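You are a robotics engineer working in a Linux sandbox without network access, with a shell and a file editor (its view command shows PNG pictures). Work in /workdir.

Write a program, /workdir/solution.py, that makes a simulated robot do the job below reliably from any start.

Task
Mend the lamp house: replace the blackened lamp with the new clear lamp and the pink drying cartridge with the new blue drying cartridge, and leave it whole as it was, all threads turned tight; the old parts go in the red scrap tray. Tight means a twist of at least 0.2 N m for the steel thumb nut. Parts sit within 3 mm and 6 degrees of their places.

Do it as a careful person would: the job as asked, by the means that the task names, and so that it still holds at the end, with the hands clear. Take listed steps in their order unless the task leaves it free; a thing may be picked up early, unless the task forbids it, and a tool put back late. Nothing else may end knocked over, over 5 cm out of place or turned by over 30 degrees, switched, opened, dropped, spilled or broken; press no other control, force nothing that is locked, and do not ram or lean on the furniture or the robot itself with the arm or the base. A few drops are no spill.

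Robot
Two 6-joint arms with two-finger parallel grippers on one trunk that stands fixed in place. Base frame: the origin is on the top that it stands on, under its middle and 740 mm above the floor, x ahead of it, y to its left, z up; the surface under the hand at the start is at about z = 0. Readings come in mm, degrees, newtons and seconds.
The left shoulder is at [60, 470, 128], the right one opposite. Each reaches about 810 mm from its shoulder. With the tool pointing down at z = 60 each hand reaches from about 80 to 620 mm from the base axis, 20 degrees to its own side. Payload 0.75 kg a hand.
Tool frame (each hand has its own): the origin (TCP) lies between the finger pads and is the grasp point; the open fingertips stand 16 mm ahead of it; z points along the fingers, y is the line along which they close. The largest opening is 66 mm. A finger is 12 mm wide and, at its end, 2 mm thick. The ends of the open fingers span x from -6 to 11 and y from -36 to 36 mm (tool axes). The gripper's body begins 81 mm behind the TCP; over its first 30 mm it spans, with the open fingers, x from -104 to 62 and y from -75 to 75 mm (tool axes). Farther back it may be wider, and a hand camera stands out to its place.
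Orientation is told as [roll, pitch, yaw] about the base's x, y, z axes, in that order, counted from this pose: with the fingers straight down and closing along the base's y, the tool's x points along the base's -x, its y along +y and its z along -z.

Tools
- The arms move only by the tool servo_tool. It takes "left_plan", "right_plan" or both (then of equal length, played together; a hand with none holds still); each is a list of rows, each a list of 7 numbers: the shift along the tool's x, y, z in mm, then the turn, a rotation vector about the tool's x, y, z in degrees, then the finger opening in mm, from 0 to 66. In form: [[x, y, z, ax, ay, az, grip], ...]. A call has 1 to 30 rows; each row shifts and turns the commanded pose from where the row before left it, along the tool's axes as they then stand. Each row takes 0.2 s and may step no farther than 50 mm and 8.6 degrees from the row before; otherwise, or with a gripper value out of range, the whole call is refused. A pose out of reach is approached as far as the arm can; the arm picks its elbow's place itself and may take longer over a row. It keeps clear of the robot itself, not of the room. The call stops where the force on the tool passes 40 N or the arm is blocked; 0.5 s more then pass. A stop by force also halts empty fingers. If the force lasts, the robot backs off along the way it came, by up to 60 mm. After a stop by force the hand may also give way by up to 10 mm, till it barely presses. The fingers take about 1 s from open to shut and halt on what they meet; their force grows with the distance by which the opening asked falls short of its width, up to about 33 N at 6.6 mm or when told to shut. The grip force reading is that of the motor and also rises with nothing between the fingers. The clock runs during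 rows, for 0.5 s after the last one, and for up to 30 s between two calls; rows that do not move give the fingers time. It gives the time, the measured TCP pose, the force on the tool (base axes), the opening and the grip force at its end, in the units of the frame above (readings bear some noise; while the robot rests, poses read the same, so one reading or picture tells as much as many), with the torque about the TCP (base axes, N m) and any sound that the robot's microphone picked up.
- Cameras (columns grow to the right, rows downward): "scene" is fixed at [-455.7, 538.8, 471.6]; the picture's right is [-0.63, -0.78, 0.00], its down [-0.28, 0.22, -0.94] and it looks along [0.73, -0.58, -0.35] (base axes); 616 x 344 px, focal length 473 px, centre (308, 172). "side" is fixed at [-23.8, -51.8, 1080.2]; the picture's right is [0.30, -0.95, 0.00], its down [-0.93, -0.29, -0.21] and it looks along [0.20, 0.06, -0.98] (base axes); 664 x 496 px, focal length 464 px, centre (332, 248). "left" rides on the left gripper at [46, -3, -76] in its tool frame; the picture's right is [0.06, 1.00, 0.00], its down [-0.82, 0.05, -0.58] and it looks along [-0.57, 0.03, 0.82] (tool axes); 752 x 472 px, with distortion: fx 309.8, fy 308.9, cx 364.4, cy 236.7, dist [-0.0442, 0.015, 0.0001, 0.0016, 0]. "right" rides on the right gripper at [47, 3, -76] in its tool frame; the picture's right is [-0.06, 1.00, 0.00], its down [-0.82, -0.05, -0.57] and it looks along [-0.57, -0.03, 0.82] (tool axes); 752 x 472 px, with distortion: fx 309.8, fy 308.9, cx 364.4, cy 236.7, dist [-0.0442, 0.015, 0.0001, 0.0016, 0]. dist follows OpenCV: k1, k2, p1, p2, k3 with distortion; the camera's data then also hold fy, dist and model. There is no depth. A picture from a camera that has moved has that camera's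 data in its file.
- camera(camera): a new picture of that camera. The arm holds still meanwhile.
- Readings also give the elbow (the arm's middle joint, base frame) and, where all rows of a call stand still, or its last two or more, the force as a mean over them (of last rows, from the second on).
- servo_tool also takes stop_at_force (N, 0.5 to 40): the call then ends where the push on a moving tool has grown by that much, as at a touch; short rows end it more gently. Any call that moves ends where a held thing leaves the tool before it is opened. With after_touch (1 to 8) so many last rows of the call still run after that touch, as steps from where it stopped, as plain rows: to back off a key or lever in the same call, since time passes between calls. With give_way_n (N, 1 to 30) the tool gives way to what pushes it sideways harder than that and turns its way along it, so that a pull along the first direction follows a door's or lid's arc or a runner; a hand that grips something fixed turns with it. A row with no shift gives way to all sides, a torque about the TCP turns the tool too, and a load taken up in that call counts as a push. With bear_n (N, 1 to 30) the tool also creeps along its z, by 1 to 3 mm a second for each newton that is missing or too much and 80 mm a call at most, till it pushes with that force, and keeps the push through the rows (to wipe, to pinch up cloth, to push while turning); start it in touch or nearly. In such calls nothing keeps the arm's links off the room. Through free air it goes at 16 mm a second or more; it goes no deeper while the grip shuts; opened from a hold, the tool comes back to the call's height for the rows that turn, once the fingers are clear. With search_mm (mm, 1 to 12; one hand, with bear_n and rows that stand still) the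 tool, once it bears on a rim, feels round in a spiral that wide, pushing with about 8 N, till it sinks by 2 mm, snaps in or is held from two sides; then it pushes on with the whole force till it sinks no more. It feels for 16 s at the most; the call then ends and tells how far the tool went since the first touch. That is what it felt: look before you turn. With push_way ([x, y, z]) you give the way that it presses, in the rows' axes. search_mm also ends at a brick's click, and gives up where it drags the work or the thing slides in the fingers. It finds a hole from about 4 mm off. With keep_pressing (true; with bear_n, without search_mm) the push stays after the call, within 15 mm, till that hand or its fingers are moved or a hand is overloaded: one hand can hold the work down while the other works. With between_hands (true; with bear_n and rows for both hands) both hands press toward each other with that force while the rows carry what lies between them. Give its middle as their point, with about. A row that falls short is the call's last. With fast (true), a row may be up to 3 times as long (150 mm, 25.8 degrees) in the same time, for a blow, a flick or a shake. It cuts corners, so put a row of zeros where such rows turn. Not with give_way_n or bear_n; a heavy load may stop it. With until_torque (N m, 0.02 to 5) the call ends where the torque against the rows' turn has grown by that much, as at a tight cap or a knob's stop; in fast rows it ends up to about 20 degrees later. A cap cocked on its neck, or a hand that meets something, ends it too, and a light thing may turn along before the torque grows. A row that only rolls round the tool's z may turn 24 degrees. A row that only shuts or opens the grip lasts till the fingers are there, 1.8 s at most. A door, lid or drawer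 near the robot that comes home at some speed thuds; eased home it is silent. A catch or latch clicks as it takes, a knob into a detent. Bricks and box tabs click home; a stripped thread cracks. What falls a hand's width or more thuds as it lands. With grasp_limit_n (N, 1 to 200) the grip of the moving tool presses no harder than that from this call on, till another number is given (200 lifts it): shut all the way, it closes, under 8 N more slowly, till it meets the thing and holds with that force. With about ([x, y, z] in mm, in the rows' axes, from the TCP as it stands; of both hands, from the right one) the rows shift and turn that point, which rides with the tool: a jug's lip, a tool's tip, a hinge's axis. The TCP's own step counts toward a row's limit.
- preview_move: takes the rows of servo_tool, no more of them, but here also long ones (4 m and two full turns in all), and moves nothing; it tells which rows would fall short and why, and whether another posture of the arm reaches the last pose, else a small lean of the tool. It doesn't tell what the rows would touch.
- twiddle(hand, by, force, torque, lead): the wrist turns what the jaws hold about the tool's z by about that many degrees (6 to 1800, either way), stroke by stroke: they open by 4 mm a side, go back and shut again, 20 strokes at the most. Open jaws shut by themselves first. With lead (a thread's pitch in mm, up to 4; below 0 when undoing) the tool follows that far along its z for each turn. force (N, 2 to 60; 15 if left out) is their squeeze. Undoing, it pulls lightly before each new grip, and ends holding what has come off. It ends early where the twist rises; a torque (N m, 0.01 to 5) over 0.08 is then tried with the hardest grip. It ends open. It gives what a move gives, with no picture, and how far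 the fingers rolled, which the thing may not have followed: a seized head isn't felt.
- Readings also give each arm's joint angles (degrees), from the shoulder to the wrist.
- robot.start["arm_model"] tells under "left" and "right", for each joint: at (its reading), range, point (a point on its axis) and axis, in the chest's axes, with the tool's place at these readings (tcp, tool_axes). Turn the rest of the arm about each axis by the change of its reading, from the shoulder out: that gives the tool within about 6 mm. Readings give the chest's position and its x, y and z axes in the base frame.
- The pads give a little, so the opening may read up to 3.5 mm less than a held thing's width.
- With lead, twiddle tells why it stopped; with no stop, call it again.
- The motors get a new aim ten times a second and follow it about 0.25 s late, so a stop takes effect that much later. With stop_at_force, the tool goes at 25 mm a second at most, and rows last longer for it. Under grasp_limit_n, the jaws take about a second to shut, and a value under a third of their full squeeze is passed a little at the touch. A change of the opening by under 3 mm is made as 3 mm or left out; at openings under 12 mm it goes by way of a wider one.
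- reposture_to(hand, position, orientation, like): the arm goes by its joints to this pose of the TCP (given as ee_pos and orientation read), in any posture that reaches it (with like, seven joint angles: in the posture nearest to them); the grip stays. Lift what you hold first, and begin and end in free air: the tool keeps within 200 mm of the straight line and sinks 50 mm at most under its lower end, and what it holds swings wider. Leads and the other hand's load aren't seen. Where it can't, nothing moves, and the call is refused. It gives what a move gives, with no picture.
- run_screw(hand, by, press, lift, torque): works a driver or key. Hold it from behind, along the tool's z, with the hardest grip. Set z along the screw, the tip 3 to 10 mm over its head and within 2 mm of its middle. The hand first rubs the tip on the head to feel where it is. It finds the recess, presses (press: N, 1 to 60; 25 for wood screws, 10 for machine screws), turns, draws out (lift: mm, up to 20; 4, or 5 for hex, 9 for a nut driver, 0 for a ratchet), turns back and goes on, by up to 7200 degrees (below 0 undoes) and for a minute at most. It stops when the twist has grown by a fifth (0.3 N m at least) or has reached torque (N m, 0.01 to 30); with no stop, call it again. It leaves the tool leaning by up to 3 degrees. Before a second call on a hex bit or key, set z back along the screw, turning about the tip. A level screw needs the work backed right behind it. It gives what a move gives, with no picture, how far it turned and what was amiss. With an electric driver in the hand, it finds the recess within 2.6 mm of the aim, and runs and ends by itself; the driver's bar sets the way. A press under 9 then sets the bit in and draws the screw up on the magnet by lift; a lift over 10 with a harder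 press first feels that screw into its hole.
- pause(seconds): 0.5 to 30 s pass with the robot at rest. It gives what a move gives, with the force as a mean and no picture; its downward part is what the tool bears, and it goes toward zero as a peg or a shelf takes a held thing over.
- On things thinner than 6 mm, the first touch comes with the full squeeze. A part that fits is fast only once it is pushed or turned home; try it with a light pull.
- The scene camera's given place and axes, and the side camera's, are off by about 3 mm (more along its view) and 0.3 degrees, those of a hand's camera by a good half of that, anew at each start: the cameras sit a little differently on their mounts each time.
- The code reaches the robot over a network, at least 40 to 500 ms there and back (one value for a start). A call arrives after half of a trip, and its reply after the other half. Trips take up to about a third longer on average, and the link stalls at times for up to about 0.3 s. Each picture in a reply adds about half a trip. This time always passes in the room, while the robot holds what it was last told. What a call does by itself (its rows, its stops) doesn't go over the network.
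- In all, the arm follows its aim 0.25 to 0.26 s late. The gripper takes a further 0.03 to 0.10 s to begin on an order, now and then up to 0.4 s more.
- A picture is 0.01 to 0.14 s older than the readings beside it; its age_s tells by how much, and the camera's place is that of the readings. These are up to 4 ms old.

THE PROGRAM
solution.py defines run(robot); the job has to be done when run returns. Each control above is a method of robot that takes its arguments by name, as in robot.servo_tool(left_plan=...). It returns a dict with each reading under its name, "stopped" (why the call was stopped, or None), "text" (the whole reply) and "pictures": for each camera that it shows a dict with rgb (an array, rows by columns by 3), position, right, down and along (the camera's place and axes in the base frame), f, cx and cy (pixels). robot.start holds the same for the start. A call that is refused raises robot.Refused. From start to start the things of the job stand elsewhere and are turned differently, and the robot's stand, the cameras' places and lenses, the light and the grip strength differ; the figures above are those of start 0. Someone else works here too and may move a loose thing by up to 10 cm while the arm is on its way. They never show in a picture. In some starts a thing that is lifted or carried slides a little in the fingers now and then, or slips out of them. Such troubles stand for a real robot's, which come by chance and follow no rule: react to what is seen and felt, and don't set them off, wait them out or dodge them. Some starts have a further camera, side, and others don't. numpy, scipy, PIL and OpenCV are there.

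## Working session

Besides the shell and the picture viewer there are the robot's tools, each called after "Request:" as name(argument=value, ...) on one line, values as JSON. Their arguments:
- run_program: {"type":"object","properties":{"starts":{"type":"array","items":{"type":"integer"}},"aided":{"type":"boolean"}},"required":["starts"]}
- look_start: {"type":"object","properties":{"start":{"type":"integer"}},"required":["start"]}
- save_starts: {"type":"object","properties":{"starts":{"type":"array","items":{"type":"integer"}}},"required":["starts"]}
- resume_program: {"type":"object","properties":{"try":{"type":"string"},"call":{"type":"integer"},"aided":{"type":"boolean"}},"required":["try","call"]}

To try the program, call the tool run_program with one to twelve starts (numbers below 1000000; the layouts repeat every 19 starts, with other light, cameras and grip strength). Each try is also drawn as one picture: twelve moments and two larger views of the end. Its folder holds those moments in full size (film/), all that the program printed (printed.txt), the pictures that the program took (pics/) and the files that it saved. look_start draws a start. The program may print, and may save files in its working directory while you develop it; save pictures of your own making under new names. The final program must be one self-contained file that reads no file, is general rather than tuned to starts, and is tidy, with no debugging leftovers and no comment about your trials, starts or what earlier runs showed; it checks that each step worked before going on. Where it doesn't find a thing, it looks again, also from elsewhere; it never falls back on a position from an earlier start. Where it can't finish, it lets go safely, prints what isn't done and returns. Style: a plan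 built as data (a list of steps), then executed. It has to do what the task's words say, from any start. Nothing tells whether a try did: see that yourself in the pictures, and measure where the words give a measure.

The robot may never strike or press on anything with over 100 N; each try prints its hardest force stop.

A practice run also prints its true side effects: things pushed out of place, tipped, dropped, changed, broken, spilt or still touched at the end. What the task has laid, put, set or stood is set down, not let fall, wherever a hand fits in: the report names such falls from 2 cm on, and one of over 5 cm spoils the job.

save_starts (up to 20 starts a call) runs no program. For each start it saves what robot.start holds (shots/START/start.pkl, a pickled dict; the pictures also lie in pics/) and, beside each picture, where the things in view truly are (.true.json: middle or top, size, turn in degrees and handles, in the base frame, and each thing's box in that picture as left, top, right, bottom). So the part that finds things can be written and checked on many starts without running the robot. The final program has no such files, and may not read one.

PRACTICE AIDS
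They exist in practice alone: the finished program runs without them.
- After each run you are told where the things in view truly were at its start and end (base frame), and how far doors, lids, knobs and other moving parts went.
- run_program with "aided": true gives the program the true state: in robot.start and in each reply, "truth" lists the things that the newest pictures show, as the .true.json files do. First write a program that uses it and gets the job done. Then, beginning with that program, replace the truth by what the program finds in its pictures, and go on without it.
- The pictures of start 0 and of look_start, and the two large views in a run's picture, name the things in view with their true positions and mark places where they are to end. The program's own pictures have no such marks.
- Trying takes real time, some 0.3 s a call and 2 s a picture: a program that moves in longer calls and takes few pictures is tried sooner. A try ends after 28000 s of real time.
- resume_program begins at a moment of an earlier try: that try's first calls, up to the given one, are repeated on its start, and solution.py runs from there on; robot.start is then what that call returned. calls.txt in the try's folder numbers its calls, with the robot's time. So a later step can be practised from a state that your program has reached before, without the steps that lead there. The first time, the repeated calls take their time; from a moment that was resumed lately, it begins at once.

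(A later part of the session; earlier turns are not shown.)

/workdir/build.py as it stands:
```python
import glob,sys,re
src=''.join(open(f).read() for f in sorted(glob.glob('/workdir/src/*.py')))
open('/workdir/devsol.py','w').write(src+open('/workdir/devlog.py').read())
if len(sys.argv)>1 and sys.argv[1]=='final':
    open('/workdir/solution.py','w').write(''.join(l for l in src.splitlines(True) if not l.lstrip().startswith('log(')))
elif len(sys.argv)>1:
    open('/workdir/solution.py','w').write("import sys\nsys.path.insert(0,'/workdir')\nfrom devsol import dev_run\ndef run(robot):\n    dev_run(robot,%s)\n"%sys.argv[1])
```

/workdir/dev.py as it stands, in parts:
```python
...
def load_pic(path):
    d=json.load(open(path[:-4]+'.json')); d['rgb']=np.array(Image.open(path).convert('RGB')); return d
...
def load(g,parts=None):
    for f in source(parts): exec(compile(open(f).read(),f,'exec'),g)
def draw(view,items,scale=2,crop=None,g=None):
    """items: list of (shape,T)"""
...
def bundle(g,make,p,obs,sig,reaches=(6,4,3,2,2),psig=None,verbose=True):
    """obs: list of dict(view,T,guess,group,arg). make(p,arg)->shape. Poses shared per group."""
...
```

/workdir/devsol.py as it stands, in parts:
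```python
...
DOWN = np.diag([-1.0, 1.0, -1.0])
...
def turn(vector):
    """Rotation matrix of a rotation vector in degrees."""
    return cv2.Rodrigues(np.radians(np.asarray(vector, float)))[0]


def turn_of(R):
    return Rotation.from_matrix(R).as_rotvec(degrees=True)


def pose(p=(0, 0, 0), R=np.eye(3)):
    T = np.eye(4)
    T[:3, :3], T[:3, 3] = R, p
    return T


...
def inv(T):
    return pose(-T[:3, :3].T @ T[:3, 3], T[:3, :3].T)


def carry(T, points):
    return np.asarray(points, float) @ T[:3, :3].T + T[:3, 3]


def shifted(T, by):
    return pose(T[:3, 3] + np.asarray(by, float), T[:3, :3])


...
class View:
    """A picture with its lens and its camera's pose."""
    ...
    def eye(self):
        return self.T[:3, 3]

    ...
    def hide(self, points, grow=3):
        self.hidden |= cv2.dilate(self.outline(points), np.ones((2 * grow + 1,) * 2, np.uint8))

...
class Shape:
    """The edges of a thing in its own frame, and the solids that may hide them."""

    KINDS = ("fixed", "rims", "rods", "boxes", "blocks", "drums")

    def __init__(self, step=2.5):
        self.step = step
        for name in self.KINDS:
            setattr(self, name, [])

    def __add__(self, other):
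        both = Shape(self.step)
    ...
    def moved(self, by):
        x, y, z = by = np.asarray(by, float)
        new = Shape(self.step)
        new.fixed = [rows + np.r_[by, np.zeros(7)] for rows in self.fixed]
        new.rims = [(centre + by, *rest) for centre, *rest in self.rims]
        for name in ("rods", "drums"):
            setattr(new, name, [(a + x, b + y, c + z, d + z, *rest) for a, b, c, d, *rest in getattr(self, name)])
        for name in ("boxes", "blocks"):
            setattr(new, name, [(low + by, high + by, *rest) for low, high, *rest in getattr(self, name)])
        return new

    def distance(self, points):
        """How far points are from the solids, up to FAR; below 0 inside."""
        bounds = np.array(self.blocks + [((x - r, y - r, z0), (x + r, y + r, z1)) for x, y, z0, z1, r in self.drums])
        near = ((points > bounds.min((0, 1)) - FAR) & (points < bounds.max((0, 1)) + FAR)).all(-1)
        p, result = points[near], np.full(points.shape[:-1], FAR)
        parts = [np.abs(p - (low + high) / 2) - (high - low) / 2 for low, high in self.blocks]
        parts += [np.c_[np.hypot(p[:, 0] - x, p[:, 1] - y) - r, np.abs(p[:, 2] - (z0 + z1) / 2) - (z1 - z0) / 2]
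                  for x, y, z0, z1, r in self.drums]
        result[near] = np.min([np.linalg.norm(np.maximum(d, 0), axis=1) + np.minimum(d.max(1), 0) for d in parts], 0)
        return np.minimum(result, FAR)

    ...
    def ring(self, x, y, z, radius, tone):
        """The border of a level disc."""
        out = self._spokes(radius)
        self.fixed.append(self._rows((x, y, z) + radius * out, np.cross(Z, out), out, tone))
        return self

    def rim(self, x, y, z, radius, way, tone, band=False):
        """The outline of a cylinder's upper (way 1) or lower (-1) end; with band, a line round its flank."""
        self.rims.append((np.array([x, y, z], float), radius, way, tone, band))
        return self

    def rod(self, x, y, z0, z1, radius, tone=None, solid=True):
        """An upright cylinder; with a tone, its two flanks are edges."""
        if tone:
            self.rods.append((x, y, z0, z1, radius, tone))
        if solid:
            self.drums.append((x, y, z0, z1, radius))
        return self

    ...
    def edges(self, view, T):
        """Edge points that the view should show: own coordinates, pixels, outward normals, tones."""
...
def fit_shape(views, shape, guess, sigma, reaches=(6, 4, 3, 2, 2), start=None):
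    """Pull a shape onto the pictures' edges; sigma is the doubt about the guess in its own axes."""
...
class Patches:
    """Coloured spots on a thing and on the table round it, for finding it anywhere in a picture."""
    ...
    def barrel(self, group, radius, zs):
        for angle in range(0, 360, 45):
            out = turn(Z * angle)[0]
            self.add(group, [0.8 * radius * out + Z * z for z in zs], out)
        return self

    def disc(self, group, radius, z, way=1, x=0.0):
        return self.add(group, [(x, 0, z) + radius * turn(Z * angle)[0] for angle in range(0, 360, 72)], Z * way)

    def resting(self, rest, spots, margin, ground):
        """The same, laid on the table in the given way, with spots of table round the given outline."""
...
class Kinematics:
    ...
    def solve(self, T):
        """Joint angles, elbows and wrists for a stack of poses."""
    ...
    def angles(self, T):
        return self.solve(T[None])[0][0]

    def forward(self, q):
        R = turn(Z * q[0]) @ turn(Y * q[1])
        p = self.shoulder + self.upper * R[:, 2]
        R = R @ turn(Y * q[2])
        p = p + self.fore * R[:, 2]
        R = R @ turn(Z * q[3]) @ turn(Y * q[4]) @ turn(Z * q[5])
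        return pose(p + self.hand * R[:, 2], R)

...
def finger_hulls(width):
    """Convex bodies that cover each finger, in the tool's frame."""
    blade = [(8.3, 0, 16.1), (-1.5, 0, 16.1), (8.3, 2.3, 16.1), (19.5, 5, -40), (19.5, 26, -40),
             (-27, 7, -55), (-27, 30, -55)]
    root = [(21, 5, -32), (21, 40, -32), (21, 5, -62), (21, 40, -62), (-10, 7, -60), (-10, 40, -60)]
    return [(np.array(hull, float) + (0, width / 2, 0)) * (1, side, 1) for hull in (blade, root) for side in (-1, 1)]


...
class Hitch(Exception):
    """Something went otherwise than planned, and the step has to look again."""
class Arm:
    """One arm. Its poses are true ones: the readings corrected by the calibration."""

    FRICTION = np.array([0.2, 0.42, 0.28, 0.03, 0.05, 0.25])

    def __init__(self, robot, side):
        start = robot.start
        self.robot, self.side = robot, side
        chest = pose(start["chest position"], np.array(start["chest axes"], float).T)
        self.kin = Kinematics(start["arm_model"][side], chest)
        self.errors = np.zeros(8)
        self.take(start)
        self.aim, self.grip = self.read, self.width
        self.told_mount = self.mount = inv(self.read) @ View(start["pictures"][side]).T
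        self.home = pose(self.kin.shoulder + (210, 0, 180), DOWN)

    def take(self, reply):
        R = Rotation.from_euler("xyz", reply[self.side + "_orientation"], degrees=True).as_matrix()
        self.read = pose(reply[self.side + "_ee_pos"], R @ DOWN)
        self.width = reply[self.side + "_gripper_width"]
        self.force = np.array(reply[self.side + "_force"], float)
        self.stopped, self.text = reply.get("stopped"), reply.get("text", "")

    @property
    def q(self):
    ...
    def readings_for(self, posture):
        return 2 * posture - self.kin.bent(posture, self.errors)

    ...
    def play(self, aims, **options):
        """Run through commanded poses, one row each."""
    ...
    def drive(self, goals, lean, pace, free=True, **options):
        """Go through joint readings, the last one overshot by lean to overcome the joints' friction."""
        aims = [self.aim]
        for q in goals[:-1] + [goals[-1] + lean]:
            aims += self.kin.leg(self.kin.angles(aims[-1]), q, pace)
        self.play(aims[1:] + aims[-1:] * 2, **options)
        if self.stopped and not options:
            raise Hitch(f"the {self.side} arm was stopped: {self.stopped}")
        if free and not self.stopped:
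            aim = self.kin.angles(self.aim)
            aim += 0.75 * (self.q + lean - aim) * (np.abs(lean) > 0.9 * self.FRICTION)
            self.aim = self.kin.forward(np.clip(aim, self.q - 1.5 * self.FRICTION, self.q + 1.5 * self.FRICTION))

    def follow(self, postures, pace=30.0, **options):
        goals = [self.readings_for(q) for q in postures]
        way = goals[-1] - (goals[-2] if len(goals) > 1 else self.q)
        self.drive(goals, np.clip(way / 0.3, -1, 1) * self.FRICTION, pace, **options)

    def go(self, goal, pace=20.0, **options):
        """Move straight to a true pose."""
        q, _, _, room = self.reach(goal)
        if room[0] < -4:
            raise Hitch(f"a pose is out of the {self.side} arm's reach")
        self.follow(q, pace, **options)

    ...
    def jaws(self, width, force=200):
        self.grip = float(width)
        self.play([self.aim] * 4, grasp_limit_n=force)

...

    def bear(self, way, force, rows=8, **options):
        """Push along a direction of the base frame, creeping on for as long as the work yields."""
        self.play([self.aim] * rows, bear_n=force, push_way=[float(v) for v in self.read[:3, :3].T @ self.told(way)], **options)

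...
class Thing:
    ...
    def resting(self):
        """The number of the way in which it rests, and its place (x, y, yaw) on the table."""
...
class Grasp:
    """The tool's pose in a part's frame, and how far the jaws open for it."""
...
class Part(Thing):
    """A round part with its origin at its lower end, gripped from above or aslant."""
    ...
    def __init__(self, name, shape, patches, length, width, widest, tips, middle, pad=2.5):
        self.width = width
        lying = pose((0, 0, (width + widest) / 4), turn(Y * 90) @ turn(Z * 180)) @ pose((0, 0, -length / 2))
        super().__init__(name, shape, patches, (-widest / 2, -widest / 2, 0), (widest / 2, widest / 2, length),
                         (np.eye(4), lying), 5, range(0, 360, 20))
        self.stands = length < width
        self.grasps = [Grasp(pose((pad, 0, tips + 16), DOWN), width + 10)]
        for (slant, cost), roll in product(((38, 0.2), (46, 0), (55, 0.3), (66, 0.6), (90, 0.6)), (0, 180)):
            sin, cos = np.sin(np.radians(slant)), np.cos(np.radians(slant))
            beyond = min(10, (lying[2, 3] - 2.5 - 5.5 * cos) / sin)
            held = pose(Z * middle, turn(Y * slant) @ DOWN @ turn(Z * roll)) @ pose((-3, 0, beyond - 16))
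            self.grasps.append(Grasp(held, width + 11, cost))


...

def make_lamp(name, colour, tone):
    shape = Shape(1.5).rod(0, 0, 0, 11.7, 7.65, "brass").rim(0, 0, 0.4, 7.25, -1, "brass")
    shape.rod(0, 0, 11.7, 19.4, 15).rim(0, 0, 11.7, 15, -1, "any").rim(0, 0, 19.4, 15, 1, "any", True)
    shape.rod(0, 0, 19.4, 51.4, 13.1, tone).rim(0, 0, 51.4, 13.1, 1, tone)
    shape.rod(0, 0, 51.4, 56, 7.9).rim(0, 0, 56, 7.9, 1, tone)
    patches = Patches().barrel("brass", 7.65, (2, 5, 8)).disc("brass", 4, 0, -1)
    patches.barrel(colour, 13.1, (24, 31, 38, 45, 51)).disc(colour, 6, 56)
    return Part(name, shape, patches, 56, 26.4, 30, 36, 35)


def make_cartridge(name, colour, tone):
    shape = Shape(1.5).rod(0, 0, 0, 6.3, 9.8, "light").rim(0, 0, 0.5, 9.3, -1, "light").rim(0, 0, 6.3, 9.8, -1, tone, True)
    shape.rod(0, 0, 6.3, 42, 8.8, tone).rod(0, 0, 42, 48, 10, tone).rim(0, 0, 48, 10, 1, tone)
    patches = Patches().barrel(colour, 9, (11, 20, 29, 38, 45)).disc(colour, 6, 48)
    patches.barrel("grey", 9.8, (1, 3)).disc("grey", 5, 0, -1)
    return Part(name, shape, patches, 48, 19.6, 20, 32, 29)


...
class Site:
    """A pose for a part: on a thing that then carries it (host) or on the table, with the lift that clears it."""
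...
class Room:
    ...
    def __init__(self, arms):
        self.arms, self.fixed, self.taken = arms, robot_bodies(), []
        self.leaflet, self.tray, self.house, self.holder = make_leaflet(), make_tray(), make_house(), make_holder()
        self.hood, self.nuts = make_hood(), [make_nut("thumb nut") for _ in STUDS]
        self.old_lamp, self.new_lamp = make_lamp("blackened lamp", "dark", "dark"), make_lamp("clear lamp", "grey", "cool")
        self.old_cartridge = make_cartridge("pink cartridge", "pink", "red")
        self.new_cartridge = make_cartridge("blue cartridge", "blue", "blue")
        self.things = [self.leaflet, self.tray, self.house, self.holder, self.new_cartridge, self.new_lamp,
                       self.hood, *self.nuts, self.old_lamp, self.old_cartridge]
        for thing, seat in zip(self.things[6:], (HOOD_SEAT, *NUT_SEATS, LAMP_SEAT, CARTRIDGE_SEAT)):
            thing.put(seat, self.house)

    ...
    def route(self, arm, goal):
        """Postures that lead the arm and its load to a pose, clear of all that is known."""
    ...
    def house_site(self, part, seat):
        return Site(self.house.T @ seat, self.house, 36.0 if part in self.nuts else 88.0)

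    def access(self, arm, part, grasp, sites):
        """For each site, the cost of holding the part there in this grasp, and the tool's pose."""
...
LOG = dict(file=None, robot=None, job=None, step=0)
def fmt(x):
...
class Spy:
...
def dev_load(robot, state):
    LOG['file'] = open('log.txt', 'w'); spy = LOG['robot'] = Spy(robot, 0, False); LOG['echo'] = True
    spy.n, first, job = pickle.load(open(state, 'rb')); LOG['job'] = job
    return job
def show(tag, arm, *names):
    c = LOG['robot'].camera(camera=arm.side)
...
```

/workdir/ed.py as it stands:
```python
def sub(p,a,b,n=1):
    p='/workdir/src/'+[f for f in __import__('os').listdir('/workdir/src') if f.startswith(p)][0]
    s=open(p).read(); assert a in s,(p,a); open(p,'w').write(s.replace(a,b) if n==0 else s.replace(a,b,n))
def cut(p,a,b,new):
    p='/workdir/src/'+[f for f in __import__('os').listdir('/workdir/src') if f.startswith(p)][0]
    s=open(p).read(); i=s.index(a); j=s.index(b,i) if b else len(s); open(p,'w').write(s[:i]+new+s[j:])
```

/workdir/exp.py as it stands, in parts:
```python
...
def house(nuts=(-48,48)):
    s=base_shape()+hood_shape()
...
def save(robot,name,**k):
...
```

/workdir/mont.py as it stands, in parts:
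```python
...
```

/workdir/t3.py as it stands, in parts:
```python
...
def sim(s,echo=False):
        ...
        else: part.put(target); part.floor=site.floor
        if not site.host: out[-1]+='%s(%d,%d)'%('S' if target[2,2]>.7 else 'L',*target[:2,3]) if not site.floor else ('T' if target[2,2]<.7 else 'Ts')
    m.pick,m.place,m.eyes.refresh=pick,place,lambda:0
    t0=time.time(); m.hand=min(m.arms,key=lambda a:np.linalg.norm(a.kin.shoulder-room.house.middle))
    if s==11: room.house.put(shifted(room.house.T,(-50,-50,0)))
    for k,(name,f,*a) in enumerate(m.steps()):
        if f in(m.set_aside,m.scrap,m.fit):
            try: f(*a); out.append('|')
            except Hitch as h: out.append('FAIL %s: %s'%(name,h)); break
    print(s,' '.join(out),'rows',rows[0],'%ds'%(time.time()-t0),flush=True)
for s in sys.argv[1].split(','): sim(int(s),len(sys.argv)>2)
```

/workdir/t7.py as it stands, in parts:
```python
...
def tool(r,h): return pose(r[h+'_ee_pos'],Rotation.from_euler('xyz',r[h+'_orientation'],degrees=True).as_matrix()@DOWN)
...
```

```bash
cd /workdir && python3 - <<'E'
import pickle,numpy as np
np.set_printoptions(suppress=True,linewidth=200,precision=2)
d=pickle.load(open('runs/029_start3/data.pkl','rb'))
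e,t,q=map(np.array,zip(*d))
for i in range(len(e)): print(i,'e',e[i],'tau',-t[i],'dq',q[i]-q[0])
E
```

```text
0 e [ 0.3   0.41  0.21  0.2  -0.14 -0.2 ] tau [ 0.82  1.77  0.95 -0.02  0.05 -0.01] dq [0. 0. 0. 0. 0. 0.]
1 e [ 1.23  0.41  0.19  0.37 -0.01 -0.37] tau [ 3.06  2.66  1.47  0.14  0.45 -0.08] dq [ 0.07  0.    0.02 -0.18 -0.13  0.17]
2 e [ 2.16  0.47  0.06  0.38  0.25 -0.25] tau [ 3.38  3.77  2.97 -0.07  1.03 -0.06] dq [ 0.14 -0.06  0.16 -0.18 -0.4   0.04]
3 e [ 0.34  0.55 -0.26 -0.42  0.36  0.28] tau [ 0.53  1.68  0.51 -0.03 -0.08  0.07] dq [-0.03 -0.14  0.47  0.62 -0.5  -0.48]
4 e [-0.58  0.61 -0.4  -0.8   0.4   0.65] tau [-0.72  1.66  1.38 -0.49  0.13 -0.03] dq [-0.12 -0.2   0.62  0.99 -0.54 -0.85]
5 e [-1.56  0.64 -0.46 -0.8   0.43  0.53] tau [-2.21  1.63  0.73 -0.69 -0.48 -0.03] dq [-0.14 -0.23  0.67  1.   -0.58 -0.73]
6 e [ 0.29  0.62 -0.3  -0.21  0.4  -0.  ] tau [ 0.01  0.95 -0.5   0.05 -0.52  0.  ] dq [ 0.01 -0.21  0.51  0.41 -0.55 -0.2 ]
7 e [ 0.3   0.98 -0.28 -0.41  0.41  0.54] tau [ 1.28  3.24  1.94 -0.19  0.25  0.  ] dq [ 0.   -0.17  0.49  0.61 -0.55 -0.74]
8 e [ 0.29  1.38 -0.3  -0.39  0.45  0.15] tau [ 0.33  3.56  0.42 -0.1  -0.8  -0.01] dq [ 0.01 -0.17  0.51  0.59 -0.6  -0.35]
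9 e [ 0.32  0.59 -0.31 -0.47  0.32  0.6 ] tau [ 0.53  1.82  1.21 -0.16  0.24  0.01] dq [-0.02 -0.18  0.52  0.66 -0.46 -0.8 ]
10 e [ 0.31  0.25 -0.4  -0.44  0.4   0.29] tau [ 0.1   0.2   0.54 -0.11  0.34  0.02] dq [-0.01 -0.24  0.61  0.64 -0.54 -0.49]
11 e [ 0.28 -0.15 -0.33 -0.24  0.34  0.09] tau [ 0.47 -0.7   0.96 -0.08  0.79  0.04] dq [ 0.02 -0.24  0.54  0.43 -0.49 -0.29]
12 e [ 0.27  0.65 -0.35 -0.28  0.34  0.5 ] tau [-0.05  1.37  0.54 -0.1  -0.1   0.01] dq [ 0.03 -0.24  0.56  0.48 -0.49 -0.7 ]
13 e [ 0.28  0.65 -0.02 -0.45  0.46  0.36] tau [ 0.75  2.8   3.17 -0.56  1.03  0.02] dq [ 0.02 -0.24  0.63  0.64 -0.61 -0.56]
14 e [ 0.33  0.69  0.25 -0.63  0.57  0.04] tau [ 0.8   2.85  3.14 -0.59  1.02  0.05] dq [-0.03 -0.28  0.76  0.83 -0.72 -0.24]
15 e [ 0.25  0.68 -0.4  -0.24  0.46  0.01] tau [-0.4   0.69 -0.44 -0.02 -0.5  -0.03] dq [ 0.05 -0.27  0.61  0.43 -0.6  -0.21]
16 e [ 0.26  0.62 -0.62 -0.07  0.19  0.15] tau [-0.76 -0.24 -2.1   0.32 -1.18  0.03] dq [ 0.04 -0.21  0.43  0.27 -0.33 -0.35]
17 e [ 0.23  0.61 -0.97 -0.01  0.24 -0.02] tau [-0.53 -0.66 -2.69  0.49 -1.41 -0.02] dq [ 0.07 -0.2   0.38  0.2  -0.39 -0.18]
18 e [ 0.23  0.61 -0.2  -0.03  0.3   0.09] tau [ 0.68  0.74  0.87 -0.07  0.33  0.02] dq [ 0.07 -0.2   0.41  0.23 -0.45 -0.29]
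19 e [ 0.59  0.54 -0.17  1.3  -0.1  -0.21] tau [ 1.88  0.46 -0.64  0.71 -0.14  0.09] dq [-0.29 -0.13  0.38  1.39 -0.04  0.01]
20 e [ 1.06  0.53 -0.55  0.86 -0.02  0.14] tau [ 1.7   0.09 -1.14  0.77 -0.28  0.07] dq [-0.75 -0.12  0.76  4.34 -0.12 -0.34]
21 e [ 0.23  0.47 -0.04 -0.62  0.2   0.12] tau [ 0.31  0.66  0.54 -0.19  0.16  0.01] dq [ 0.07 -0.06  0.25  0.82 -0.35 -0.32]
22 e [-0.25  0.59  0.25 -0.86  0.22 -0.15] tau [ 0.16  3.23  3.56 -0.99  1.   -0.09] dq [ 0.55 -0.18 -0.04 -1.45 -0.37 -0.05]
23 e [-0.58  0.8   0.27 -1.76  0.37  0.08] tau [-0.86  3.44  2.83 -1.16  0.38 -0.19] dq [ 0.89 -0.39 -0.06 -3.04 -0.52 -0.28]
24 e [ 0.18  0.67 -0.14  0.19  0.17  0.13] tau [0.57 0.99 0.64 0.07 0.19 0.07] dq [ 0.13 -0.26  0.35  0.01 -0.32 -0.33]
25 e [ 0.24  0.67 -0.18  0.11  1.03  0.18] tau [ 0.26  0.56  1.62 -0.17  0.99  0.15] dq [ 0.07 -0.26  0.39  0.09 -0.18 -0.38]
26 e [ 0.4   0.67 -0.14 -0.09  1.72  0.19] tau [ 0.14 -0.09  1.62 -0.14  1.33  0.21] dq [-0.09 -0.26  0.35  0.29  0.14 -0.39]
27 e [ 0.36  0.65 -0.15 -0.1  -0.2   0.26] tau [-0.29  0.22 -0.65  0.04 -0.53 -0.02] dq [-0.05 -0.24  0.36  0.29  0.06 -0.46]
28 e [ 0.2   0.58 -0.14  0.26 -0.81 -0.08] tau [ 0.27  1.36 -0.83  0.18 -1.05 -0.04] dq [ 0.1  -0.17  0.35 -0.07 -0.34 -0.12]
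29 e [ 0.09  0.64 -0.29  0.18 -1.36 -0.06] tau [ 1.44  3.61  0.26 -0.02 -1.16 -0.18] dq [ 0.21 -0.23  0.5   0.02 -0.78 -0.14]
30 e [ 0.17  0.66 -0.32 -0.03  0.44 -0.23] tau [-0.18 -0.27 -1.42  0.25 -0.66 -0.  ] dq [ 0.13 -0.25  0.53  0.22 -0.59  0.03]
31 e [ 0.23  0.62 -0.22 -0.06  0.42  0.2 ] tau [-0.59  0.09 -0.52  0.04 -0.37  0.07] dq [ 0.07 -0.21  0.44  0.26 -0.57  2.1 ]
32 e [ 0.26  0.5  -0.03 -0.02  0.42  0.17] tau [0.62 1.06 1.06 0.04 0.5  0.12] dq [ 0.04 -0.09  0.24  0.22 -0.57  4.62]
33 e [ 0.18  0.54 -0.11 -0.    0.29 -0.06] tau [ 0.42  1.49  0.65 -0.03  0.03  0.02] dq [ 0.12 -0.13  0.32  0.2  -0.43 -0.14]
34 e [ 0.24  0.5  -0.13 -0.32  0.05  0.01] tau [ 1.06  1.85  1.77 -0.25  0.5  -0.09] dq [ 0.06 -0.09  0.34  0.52 -0.19 -2.71]
35 e [ 0.26  0.54 -0.22 -0.5  -0.05 -0.2 ] tau [ 0.48  2.03  0.73 -0.16 -0.16 -0.09] dq [ 0.04 -0.13  0.43  0.7  -0.09 -5.  ]
36 e [ 0.25  0.52 -0.17 -0.26  0.18  0.14] tau [ 0.22  1.64  0.77 -0.13 -0.07  0.07] dq [ 0.05 -0.11  0.38  0.45 -0.32 -0.34]
```

```bash
cd /workdir && python3 - <<'E'
import pickle,numpy as np
np.set_printoptions(suppress=True,linewidth=200,precision=2)
d=pickle.load(open('runs/029_start3/data.pkl','rb'))
e,t,q=map(np.array,zip(*d)); e=np.radians(e-e.mean(0)); t=-(t-t.mean(0))
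K=np.array([90,170,200,35,45,8.])
for it in range(60):
    r=t-e*K; C=np.cov(r.T)+1e-4*np.eye(6); W=np.linalg.inv(C)
    A=(e.T@e)*W; b=np.einsum('nj,jk,nk->j',e,W,t); K=np.linalg.solve(A,b)
print(K, np.sqrt(np.diag(np.linalg.inv(A)))); w,v=np.linalg.eigh(C); print(np.sqrt(w),v[:,-1],v[:,-2])
E
```

```text
[ 13.43  11.19 -14.29   5.69  12.63  -0.19] [3.1  5.48 2.37 0.76 0.84 1.38]
[0.02 0.04 0.09 0.82 0.9  1.91] [-0.23 -0.57 -0.74  0.13 -0.25  0.01] [-0.73 -0.43  0.43 -0.21  0.23  0.03]
```

```bash
cd /workdir && cat > solution.py <<'E'
import sys
sys.path.insert(0,'/workdir')
from devsol import *
def run(robot):
    job=dev_load(robot,'/workdir/runs/020_start3/state_30_step5.pkl'); arm=job.arms[0]; LOG['echo']=False
    data=[]; arm.jaws(0); rng=np.random.default_rng(0)
    for g,(p,tilt) in enumerate((((60,160),(0,0,0)),((120,200),(-20,-35,0)),((-50,260),(-25,30,0)))):
        T=pose((*p,0),turn(tilt)@turn(Z*-90)@DOWN)@pose((-3,0,-16))
        arm.follow(job.room.route(arm,shifted(T,Z*50))); arm.go(shifted(T,Z*10)); arm.go(shifted(T,Z*1),5,free=False)
        q=arm.q; A=arm.kin.forward(q)@pose((3,0,16))
        J=np.array([(B[:3,3]-A[:3,3])/1000/np.radians(.01) for B in (arm.kin.forward(q+.01*e)@pose((3,0,16)) for e in np.eye(6))])
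        base=arm.kin.angles(arm.aim); K=np.array([90,200,200,40,45,10.])
        for fz in (8,14,20,26,14,26,20,26,14,20,26,10):
            F=np.r_[rng.uniform(-.25,.25,2)*fz,-fz]
            arm.play([arm.kin.forward(base+np.degrees(J@F/K))]*7)
            data.append((g,arm.kin.angles(arm.aim)-arm.q,J,arm.force,F,arm.q-q))
            if arm.stopped: print('stop',g); break
        arm.play([arm.kin.forward(base)]*3); arm.go(shifted(T,Z*60))
    pickle.dump(data,open('data.pkl','wb'))
E
```

```text
(no output)
```

Request:
resume_program(try="runs/020_start3", call=30)

```text
start 3: the program ran to its end; ended at 140 s after 29 calls; force stops 3, the hardest at 49 N; side effects: none; picture: runs/030_start3/film.png
truly, at the start (base frame, mm): lamp house base middle [175.0, 71.0, 52.0], turned -64.0 degrees; lamp hood middle [180.0, 73.0, 75.0], turned -64.0 degrees; blue drying cartridge middle [257.0, -110.0, 10.0], turned 161.0 degrees; clear lamp middle [175.0, -81.0, 14.0], turned 24.0 degrees; steel thumb nut middle [159.0, 117.0, 104.0], turned -64.0 degrees; steel thumb nut middle [201.0, 30.0, 104.0], turned -64.0 degrees; lamp scrap top [30.0, -240.0, 4.0], turned -90.0 degrees; leaflet middle [404.0, 73.0, 133.0], turned -89.0 degrees; spares holder middle [180.0, -240.0, 10.0], turned -90.0 degrees; red scrap tray middle [30.0, -240.0, 15.0], turned -90.0 degrees
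truly, at the end (base frame, mm): lamp house base middle [175.0, 71.0, 52.0], turned -64.0 degrees; lamp hood middle [180.0, 73.0, 75.0], turned -64.0 degrees; blue drying cartridge middle [257.0, -110.0, 10.0], turned 161.0 degrees; clear lamp middle [175.0, -81.0, 14.0], turned 24.0 degrees; steel thumb nut middle [159.0, 117.0, 104.0], turned -64.0 degrees; steel thumb nut middle [201.0, 30.0, 104.0], turned -64.0 degrees; lamp scrap top [30.0, -240.0, 4.0], turned -90.0 degrees; spares holder middle [180.0, -240.0, 10.0], turned -90.0 degrees; red scrap tray middle [30.0, -240.0, 15.0], turned -90.0 degrees; leaflet middle [404.0, 73.0, 133.0], turned -89.0 degrees
stop 0
stop 1
stop 2
```

```bash
cd /workdir && python3 - <<'E'
import pickle,numpy as np,glob
np.set_printoptions(suppress=True,linewidth=200,precision=2)
d=pickle.load(open(sorted(glob.glob('runs/*/data.pkl'))[-1],'rb'))
for g,e,J,f,F,dq in d: print(g,'e',e,'F',(-f).round(0),'want',F.round(0),'dq',dq.round(1))
for g in range(3):
    D=[x for x in d if x[0]==g]
    e=np.radians([x[1] for x in D]); t=np.array([x[2]@-x[3] for x in D])
    print([np.polyfit(e[:,j],t[:,j],1)[0].round(0) for j in range(5)],[np.corrcoef(e[:,j],t[:,j])[0,1].round(2) for j in range(5)])
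E
```

```text
0 e [-0.2   0.94  0.52  0.07 -0.25 -0.3 ] F [ -0.  -1. -12.] want [ 1. -1. -8.] dq [-0.2  0.2  0.2  0.3 -0.3 -0. ]
0 e [-0.94  1.38  0.6  -0.81 -0.95 -0.36] F [ -3.  -6. -18.] want [ -3.  -3. -14.] dq [-0.2  0.2  0.2  0.3 -0.3 -0. ]
0 e [ 0.38  2.18  1.86  0.55  1.05 -0.19] F [  3.   8. -19.] want [  3.   4. -20.] dq [-0.2  0.2  0.2  0.4 -0.3 -0.1]
0 e [ 0.1   2.61  2.17  0.01  0.58 -0.07] F [  1.   8. -26.] want [  1.   3. -26.] dq [-0.3  0.3  0.1  0.5 -0.2 -0.3]
0 e [-0.17  1.56  1.44 -0.11  0.68 -0.24] F [ -1.   6. -14.] want [  0.   3. -14.] dq [-0.2  0.3  0.1  0.4 -0.2 -0.1]
0 e [0. 0. 0. 0. 0. 0.] F [-1. -2.  0.] want [  4.  -6. -26.] dq [-0.1  0.3  0.1  0.8  0.2 -0.4]
1 e [ 0.31  1.42  0.43 -0.53 -1.12 -0.43] F [  5.  -8. -23.] want [ 1. -2. -8.] dq [-0.2  0.2 -0.1 -0.   0.2  0. ]
1 e [ 0.29  1.76  0.7  -1.12 -1.77 -0.29] F [  4. -10. -30.] want [  2.  -2. -14.] dq [-0.2  0.3 -0.1  0.1  0.1 -0.2]
1 e [ 0.7   2.24  1.46 -2.05 -1.82 -0.49] F [  4.  -5. -34.] want [  4.   0. -20.] dq [-0.1  0.3 -0.2 -0.   0.1  0. ]
1 e [0. 0. 0. 0. 0. 0.] F [ 2. -2. -6.] want [ -3.  -1. -26.] dq [-0.2  0.2 -0.1  0.   0.3  0. ]
2 e [-0.66  1.4   0.54  0.44 -1.05  0.15] F [ -1.  -9. -19.] want [-2. -2. -8.] dq [ 0.3  0.1  0.1 -0.4  0.3  0.6]
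2 e [0. 0. 0. 0. 0. 0.] F [-3. -5. -7.] want [  1.   1. -14.] dq [ 0.2  0.   0.2 -1.1  0.2  1.5]
[np.float64(83.0), np.float64(194.0), np.float64(253.0), np.float64(44.0), np.float64(92.0)] [np.float64(0.92), np.float64(0.99), np.float64(0.99), np.float64(0.91), np.float64(0.95)]
[np.float64(19.0), np.float64(163.0), np.float64(159.0), np.float64(41.0), np.float64(87.0)] [np.float64(0.48), np.float64(1.0), np.float64(0.97), np.float64(0.97), np.float64(1.0)]
[np.float64(-73.0), np.float64(80.0), np.float64(105.0), np.float64(28.0), np.float64(87.0)] [np.float64(-1.0), np.float64(1.0), np.float64(1.0), np.float64(1.0), np.float64(1.0)]
```

```bash
cd /workdir
cat > solution.py <<'E'
import sys
sys.path.insert(0,'/workdir')
from devsol import *
def run(robot):
    job=dev_load(robot,'/workdir/runs/027_start3/state_307_mount.pkl'); arm=job.arms[1]
    N=('clear','base')
    arm.take(robot.start); arm.aim=arm.read
    show('0',arm,*N)
    arm.play([arm.aim]*10,give_way_n=1); show('give',arm,*N)
    arm.play([arm.aim]*10,give_way_n=1); show('give',arm,*N)
    arm.play([shifted(arm.aim,-Z*k) for k in (2,4,6,8)],stop_at_force=1); show('stop',arm,*N)
    arm.jaws(37); show('open',arm,*N)
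E
```

```text
(no output)
```

Request:
resume_program(try="runs/028_start3", call=309, aided=true)

```text
start 3: the program ran to its end; ended at 572 s after 9 calls; force stops 0; side effects: none; picture: runs/031_start3/film.png
truly, at the start (base frame, mm): lamp house base middle [175.0, 71.0, 52.0], turned -64.0 degrees; lamp hood middle [180.0, 73.0, 75.0], turned -64.0 degrees; blue drying cartridge middle [257.0, -110.0, 10.0], turned 161.0 degrees; clear lamp middle [175.0, -81.0, 14.0], turned 24.0 degrees; steel thumb nut middle [159.0, 117.0, 104.0], turned -64.0 degrees; steel thumb nut middle [201.0, 30.0, 104.0], turned -64.0 degrees; lamp scrap top [30.0, -240.0, 4.0], turned -90.0 degrees; leaflet middle [404.0, 73.0, 133.0], turned -89.0 degrees; spares holder middle [180.0, -240.0, 10.0], turned -90.0 degrees; red scrap tray middle [30.0, -240.0, 15.0], turned -90.0 degrees
truly, at the end (base frame, mm): lamp house base middle [171.0, 65.0, 52.0], turned -61.0 degrees; lamp hood middle [1.0, 150.0, 45.0], turned -90.0 degrees; blue drying cartridge middle [257.0, -110.0, 10.0], turned 161.0 degrees; clear lamp middle [167.0, 82.0, 60.0], turned -52.0 degrees; steel thumb nut middle [179.0, 244.0, 9.0], turned -75.0 degrees; steel thumb nut middle [91.0, 213.0, 9.0], turned -127.0 degrees; blackened lamp middle [31.0, -266.0, 18.0], turned -98.0 degrees; pink drying cartridge middle [185.0, 49.0, 54.0], turned -61.0 degrees; lamp scrap top [30.0, -240.0, 4.0], turned -90.0 degrees; leaflet middle [404.0, 73.0, 133.0], turned -89.0 degrees; spares holder middle [180.0, -240.0, 10.0], turned -90.0 degrees; red scrap tray middle [30.0, -240.0, 15.0], turned -90.0 degrees
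0 p[168.6  73.2  74.9] w26.3 F[ -4.7 -23.5  14. ] M[0.01, 0.25, -0.02] the right tool went since the first touch: [-0.7, 1.0, -1.3] q [68.37, 39.77, 77.27, 47.39, 42.04, 99.91] [([166.0, 83.0, 60.0], 4), ([171.0, 64.0, 52.0], 0)]
give p[168.5  73.2  74.9] w26.3 F[ -4.1 -22.   14.9] M[-0.18, 0.18, 0.0]  q [68.34, 39.84, 77.15, 47.39, 42.22, 99.77] [([166.0, 83.0, 60.0], 4), ([171.0, 64.0, 52.0], 0)]
give p[168.5  73.3  74.9] w26.3 F[ -3.7 -21.4  13.3] M[-0.18, 0.17, -0.01]  q [68.37, 39.86, 77.06, 47.19, 42.26, 99.97] [([166.0, 83.0, 60.0], 4), ([171.0, 64.0, 52.0], 0)]
stop p[168.4  73.3  75.4] w26.3 F[ 0.7 -1.7  3. ] M[0.02, 0.06, 0.03] stopped in row 2 (right hand): the force on the tool changed by as much as was asked; the commanded pose now lies on the row's line, as far along as the tool got q [68.34, 39.84, 77.05, 47.33, 42.36, 99.79] [([166.0, 83.0, 60.0], 4), ([171.0, 65.0, 52.0], 0)]
open p[168.6  73.3  75.3] w37.3 F[0.5 0.6 0.7] M[-0.01, 0.07, 0.02]  q [68.35, 39.85, 77.0, 47.15, 42.36, 99.87] [([167.0, 82.0, 60.0], 0), ([171.0, 65.0, 52.0], 0)]
```

```bash
cd /workdir
python3 - <<'E'
from ed import *
cut('d','def make_lamp','def make_cartridge','''def make_lamp(name, clear):
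    shape = Shape(1.5).rod(0, 0, 0, 11.7, 7.65, "brass").rim(0, 0, 0.4, 7.25, -1, "brass")
    shape.rod(0, 0, 11.7, 19.4, 15, "any").rim(0, 0, 11.7, 15, -1, "any").ring(0, 0, 19.4, 15, "any")
    tone = "any" if clear else "dark"
    shape.rod(0, 0, 19.4, 49.5, 13.1, tone, clear=clear).rim(0, 0, 49.5, 13.1, 1, tone)
    shape.rod(0, 0, 49.5, 56, 7.9, clear=clear).rim(0, 0, 56, 7.9, 1, tone)
    if clear:
        shape.rod(0, 0, 25, 43, 7, "any").ring(0, 0, 43, 7, "any")
    colour = "grey" if clear else "dark"
    patches = Patches().barrel("brass", 7.65, (2, 5, 8)).disc("brass", 4, 0, -1)
    patches.barrel(colour, 13.1, (24, 31, 38, 45, 51)).disc(colour, 6, 56)
    return Part(name, shape, patches, 56, 26.4, 30, 36, 35)


''')
sub('e','make_lamp("blackened lamp", "dark", "dark"), make_lamp("clear lamp", "grey", "cool")','make_lamp("blackened lamp", False), make_lamp("clear lamp", True)')
sub('b','"blocks", "drums")','"blocks", "drums", "glasses")')
sub('b','for name in ("rods", "drums"):','for name in ("rods", "drums", "glasses"):')
sub('b','''        bounds = np.array(self.blocks + [((x - r, y - r, z0), (x + r, y + r, z1)) for x, y, z0, z1, r in self.drums])''','''        drums = self.drums + self.glasses
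        bounds = np.array(self.blocks + [((x - r, y - r, z0), (x + r, y + r, z1)) for x, y, z0, z1, r in drums])''')
sub('b','''                  for x, y, z0, z1, r in self.drums]''','''                  for x, y, z0, z1, r in drums]''')
sub('b','''radius, tone=None, solid=True):
        """An upright cylinder; with a tone, its two flanks are edges."""''','''radius, tone=None, clear=False):
        """An upright cylinder; with a tone, its two flanks are edges; a clear one hides nothing."""''')
sub('b','''        if solid:
            self.drums.append((x, y, z0, z1, radius))''','''        (self.glasses if clear else self.drums).append((x, y, z0, z1, radius))''')
E
python3 build.py; cat > t9.py <<'E'
from devsol import *
import dev
from dev import load_pic,draw,bundle
class R0: Refused=None; start=pickle.load(open('shots/3/start.pkl','rb'))
LOG['robot']=Spy(R0)
_,_,job=pickle.load(open('runs/027_start3/state_307_mount.pkl','rb')); arm=job.arms[1]
def make(p,clear):
    rb,zf0,zf1,rf,rg,zg,rt,zt,ra,za0,za1=p
    shape = Shape(1.5).rod(0, 0, 0, zf0, rb, "brass").rim(0, 0, 0.4, rb-.4, -1, "brass")
    shape.rod(0, 0, zf0, zf1, rf, "any").rim(0, 0, zf0, rf, -1, "any").ring(0, 0, zf1, rf, "any")
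    tone = "any" if clear else "dark"
    shape.rod(0, 0, zf1, zg, rg, tone, clear=clear).rim(0, 0, zg, rg, 1, tone)
    shape.rod(0, 0, zg, zt, rt, clear=clear).rim(0, 0, zt, rt, 1, tone)
    if clear: shape.rod(0, 0, za0, za1, ra, "any").ring(0, 0, za1, ra, "any")
    return shape
G=make_lamp('x',True).grasps
def g(sl,roll): return G[1+2*[38,46,55,66,90].index(sl)+roll]
obs=[]
for i,gr,clear in ((291,g(46,0),0),(294,g(46,0),0),(314,g(90,1),1),(317,g(90,1),1),(337,g(38,0),1),(341,g(38,0),1),(344,g(38,0),1)):
    v=View(load_pic(f'runs/027_start3/pics/{i}_right.png')); v.T=arm.mount
    for h in finger_hulls(26.4): v.hide(h,3)
    obs.append(dict(view=v,T=inv(gr.T),group=(gr.T[2,2].round(2)),arg=clear))
p=[7.65,11.7,19.4,15,13.1,49.5,7.9,56,7,25,43]
p,Ts=bundle(globals(),make,p,obs,(2,.3,2,.4,.6,.3),(12,9,6,4,3,2,2),[.3,.5,.5,.1,.3,2,1,.2,1,3,3])
from PIL import Image
im=Image.new('RGB',(1600,800))
for k,o in enumerate(obs):
    T=Ts[o['group']]; D=inv(o['T'])@T; f=fit_shape([o['view']],make(p,o['arg']),T,(2,.4,2,.7,3,.3),(3,2,2)); print(D[:3,3],turn_of(D[:3,:3]),fmt(f))
    im.paste(draw(o['view'],[(make(p,o['arg']),T)],2,(265,40,465,290)).resize((320,400)),(400*(k%4),400*(k//4)))
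im.save('v/a.png')
E
python3 t9.py
```

```text
12 [ 7.7 11.4 19.2 14.9 13.4 50.5  8.5 56.1  7.3 25.1 43.2] 0.23
9 [ 7.7 11.6 19.4 14.8 13.7 50.9  8.8 56.   7.3 25.  44.4] 0.55
6 [ 7.8 11.4 19.1 14.8 14.  50.9  9.  56.   7.4 25.  44.8] 0.65
4 [ 7.8 11.3 19.  14.8 14.1 50.9  9.1 56.   7.4 25.  44.9] 0.71
3 [ 7.8 11.2 19.1 14.8 14.1 50.9  9.1 56.   7.5 25.  45. ] 0.76
2 [ 7.8 11.2 19.2 14.8 14.1 51.   9.1 56.   7.5 25.  45. ] 0.78
2 [ 7.8 11.2 19.3 14.7 14.1 51.   9.1 56.   7.5 25.  45. ] 0.77
sd [0.1 0.3 0.3 0.1 0.1 0.2 0.1 0.2 0.  3.  0.2]
[-0.6  0.2 -1.6] [ 1.1  1.1 -0. ] fit 0.67/110
[-0.6  0.2 -1.6] [ 1.1  1.1 -0. ] fit 0.51/82
[ 1.1 -0.3  0.1] [-0.6 -1.3 -0. ] fit 0.83/191
[ 1.1 -0.3  0.1] [-0.6 -1.3 -0. ] fit 0.60/140
[ 1.1 -0.6 -5.4] [-1.  -1.5  0. ] fit 0.63/172
[ 1.1 -0.6 -5.4] [-1.  -1.5  0. ] fit 0.79/217
[ 1.1 -0.6 -5.4] [-1.  -1.5  0. ] fit 0.86/236
```

View /workdir/v/a.png

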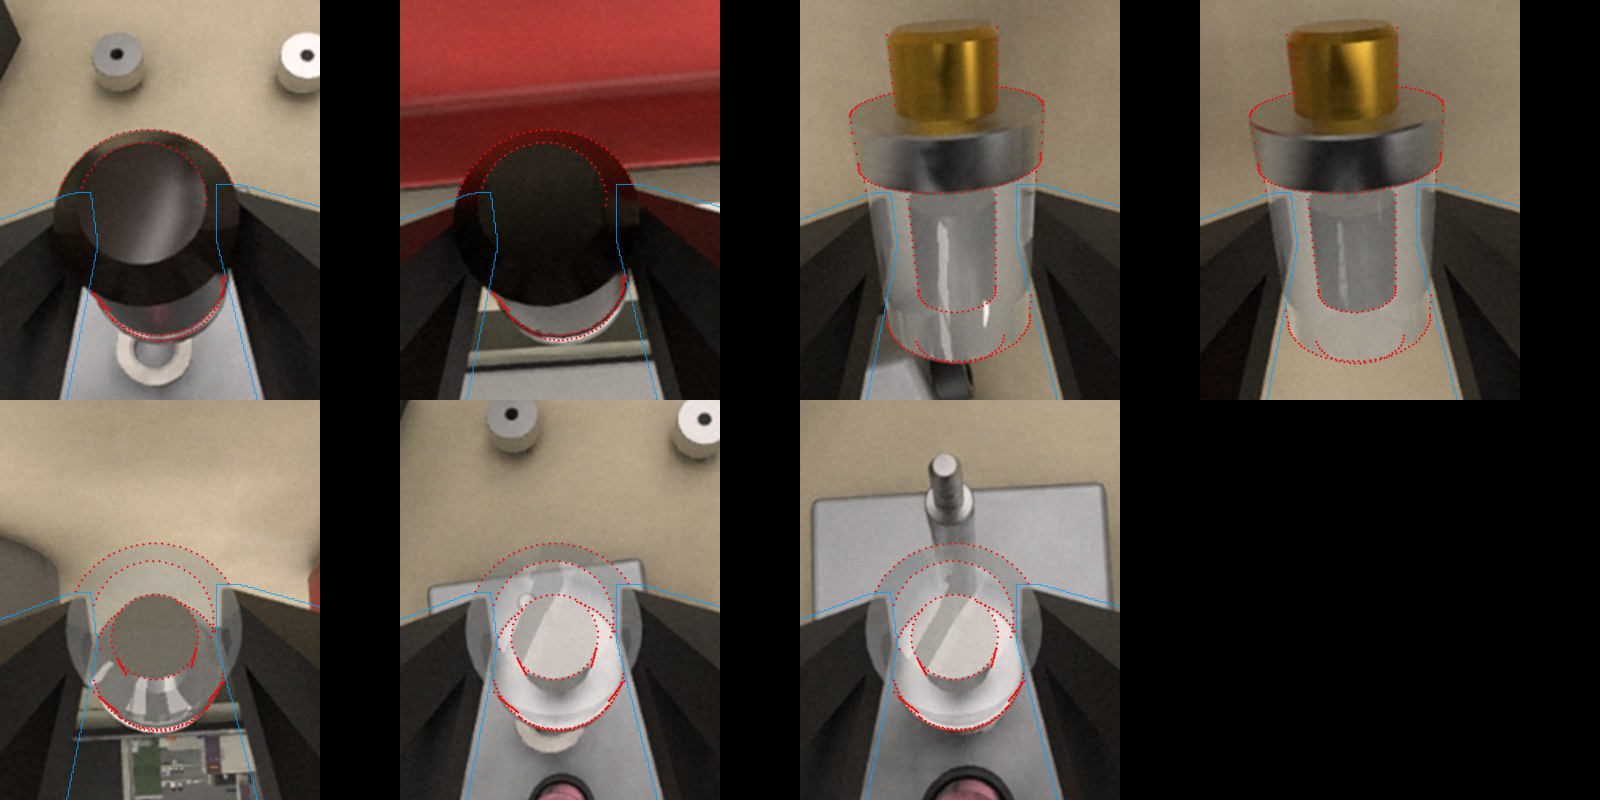

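```bash
cd /workdir && python3 - <<'E'
from ed import *
cut('d','def make_lamp','    colour = "grey"','''def make_lamp(name, clear):
    shape = Shape(1.5).rod(0, 0, 1, 11.2, 7.85, "brass").rim(0, 0, 0.2, 7.2, -1, "brass")
    shape.rod(0, 0, 11.2, 19.2, 14.8, "any").rim(0, 0, 11.2, 14.8, -1, "any").ring(0, 0, 19.2, 14.8, "any")
    tone = "any" if clear else "dark"
    shape.rod(0, 0, 19.2, 51, 14, tone, clear).rim(0, 0, 51, 14, 1, tone)
    shape.rod(0, 0, 51, 56, 9, None, clear).rim(0, 0, 56, 9, 1, tone)
    if clear:
        shape.rod(0, 0, 25, 45, 7.5, "any").ring(0, 0, 45, 7.5, "any")
''')
sub('d','56, 26.4, 30, 36, 35)','56, 28, 30, 36, 35)')
sub('d','self.grasps.append(Grasp(held, width + 11, cost))','self.grasps.append(Grasp(held, width + 9, cost + 0.7 * (roll == 0)))')
sub('c','''    FRICTION = np.array([0.2, 0.42, 0.28, 0.03, 0.05, 0.25])
''','''    FRICTION = np.array([0.2, 0.42, 0.28, 0.03, 0.05, 0.25])
    STIFFNESS = np.array([85, 190, 230, 43, 80, 20])
''')
sub('c','''        self.errors = np.zeros(8)
''','''        self.errors, self.clicks = np.zeros(8), 0
''')
sub('c','''reply.get("text", "")
''','''reply.get("text", "")
        self.clicks += any("heard" in line and "click" in line for line in self.text.splitlines())
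''')
sub('c','''        if self.stopped and not options:
            raise Hitch(f"the {self.side} arm was stopped: {self.stopped}")
        if free and not self.stopped:
''','''        if free:
            if self.stopped:
                raise Hitch(f"the {self.side} arm was stopped: {self.stopped}")
''')
sub('c','''    def bear(self''','''    def push(self, goal, force, point=(0, 0, 0), pace=4.0):
        """Go to a pose against a force at a point of the tool. Each soft joint gets its share, so the push is straight."""
        q = self.readings_for(self.kin.angles(goal))
        moves = np.array([carry(self.kin.forward(q + e), point) - carry(self.kin.forward(q - e), point) for e in np.eye(6)])
        bend = np.degrees(moves @ force / 2000 / np.radians(1) / self.STIFFNESS)
        self.drive([q], bend + np.clip((bend + q - self.q) / 0.3, -1, 1) * self.FRICTION, pace, False)

    def relax(self):
        """Take the strain off a hand that bears on something: a stop at a touch makes its pose the commanded one."""
        self.play([shifted(self.aim, -Z * step) for step in (2, 4, 6, 8)], stop_at_force=1)

    def bear(self''')
E
python3 build.py; cat > t9.py <<'E'
exec(open('t3.py').read().rsplit('for s in',1)[0].replace("except Hitch as h: out.append('FAIL %s: %s'%(name,h)); break","except Hitch as h: print(out,h); return m,name,a"))
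for s in (0,7,14,9,12,6,13):
    r=sim(s)
    if not r: continue
    m,name,a=r; room=m.room; part=a[0]
    print(s,name,'house',room.house.resting()[1],'leaf',room.leaflet.resting()[1],'part',part.resting(),'holder',room.holder.resting()[1],'lamp',room.new_lamp.resting()[1],'cart',room.new_cartridge.resting()[1])
    for sites in ([room.house_site(part,part.local)] if part.host else [Site(part.T)], [room.house_site(part,a[1])] if len(a)>1 else []):
        if sites: print([[round(float(room.access(arm,part,g,sites)[0][0]),1) for g in part.grasps] for arm in m.arms])
E
python3 t9.py
```

```text
['l0S(0,180)', '|', 'l0S(180,330)', '|', 'l0S(-30,300)', '|', 'r55T', '|'] there is no way to carry the clear lamp there
0 fit the clear lamp house [141.7 170.7  91.7] leaf [402.1 109.9 -75.2] part (1, array([ 223.6, -293.1, -105.3])) holder [ 184.3 -297.6  116.9] lamp [ 223.6 -293.1 -105.3] cart [ 166.6  -32.  -167.9]
[[inf, inf, inf, inf, inf, inf, inf, inf, inf, inf, inf], [inf, inf, inf, inf, inf, inf, inf, inf, inf, inf, inf]]
[[0.0, 1.6, 2.6, 3.1, 3.8, inf, inf, inf, inf, inf, inf], [inf, 2.5, 0.4, 2.8, 1.8, 3.5, 2.7, inf, 5.1, inf, inf]]
['r0S(120,-270)', '|', 'r0S(-90,-300)', '|', 'r0S(-120,-150)', '|', 'r46T', '|'] there is no way to carry the clear lamp there
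7 fit the clear lamp house [  23.1 -168.5   73.2] leaf [-327.4  -12.6   96.8] part (1, array([-102. ,    6.8,  -32.3])) holder [-81.5 242.1  90.1] lamp [-102.     6.8  -32.3] cart [120.3  11.   81.2]
[[inf, inf, inf, inf, inf, inf, inf, inf, inf, inf, inf], [inf, inf, inf, inf, inf, inf, inf, inf, inf, inf, inf]]
[[inf, 3.5, 0.7, inf, 3.4, inf, inf, inf, inf, inf, inf], [0.0, 1.7, 1.0, 1.7, 1.1, 2.6, 2.0, inf, 3.8, inf, inf]]
['l0S(150,300)', '|', 'l0S(-60,270)', '|', 'l0S(240,90)', '|', 'l55T', '|'] there is no way to carry the clear lamp there
14 fit the clear lamp house [ 80.2 193.7 160.8] leaf [429.7  13.6 -83.8] part (1, array([230.7, -22. , 154.2])) holder [ 177.8 -240.2   90. ] lamp [230.7 -22.  154.2] cart [168.3 -77.7 -84.8]
[[inf, inf, inf, inf, inf, inf, inf, inf, inf, inf, inf], [inf, inf, inf, inf, inf, inf, inf, inf, inf, inf, inf]]
[[0.1, 1.9, 0.8, 2.4, 0.7, 3.4, 2.2, inf, 3.4, inf, inf], [inf, inf, inf, inf, inf, inf, inf, inf, inf, inf, inf]]
9 l0S(120,240) | l0S(240,270) | l0S(30,180) | r46T | l90L(125,-15) r46 | l46T | l66 | l0 | l0 | l0 | rows 543 8s
12 l0S(60,180) | l0S(210,270) | l0S(0,270) | r46T | r46 | l46T | r46 | l0 | l0 | l0 | rows 526 4s
['l0S(-90,330)', '|', 'l0S(60,90)', '|'] there is no way to carry the hood there
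6 take off the hood house [137.2   8.4  73.9] leaf [-197.8 -122.2   85.5] part (0, array([137.2,   8.4,  73.9])) holder [ 23.4 240.   89.9] lamp [-107.3  160.6 -168.5] cart [  74.3 -137.    37.9]
[[0.5, 0.1], [0.0, inf]]
['r0S(-60,-150)', '|', 'r0S(-90,-240)', '|'] there is no way to carry the hood there
13 take off the hood house [169.1  -0.1 107.5] leaf [419.1  54.8 -79.3] part (0, array([169.1,  -0.1, 107.5])) holder [ 234.6 -243.    90.2] lamp [ 180.3 -202.4   68.8] cart [ 231.  -130.4    4.8]
[[inf, 0.0], [0.1, 0.4]]
```

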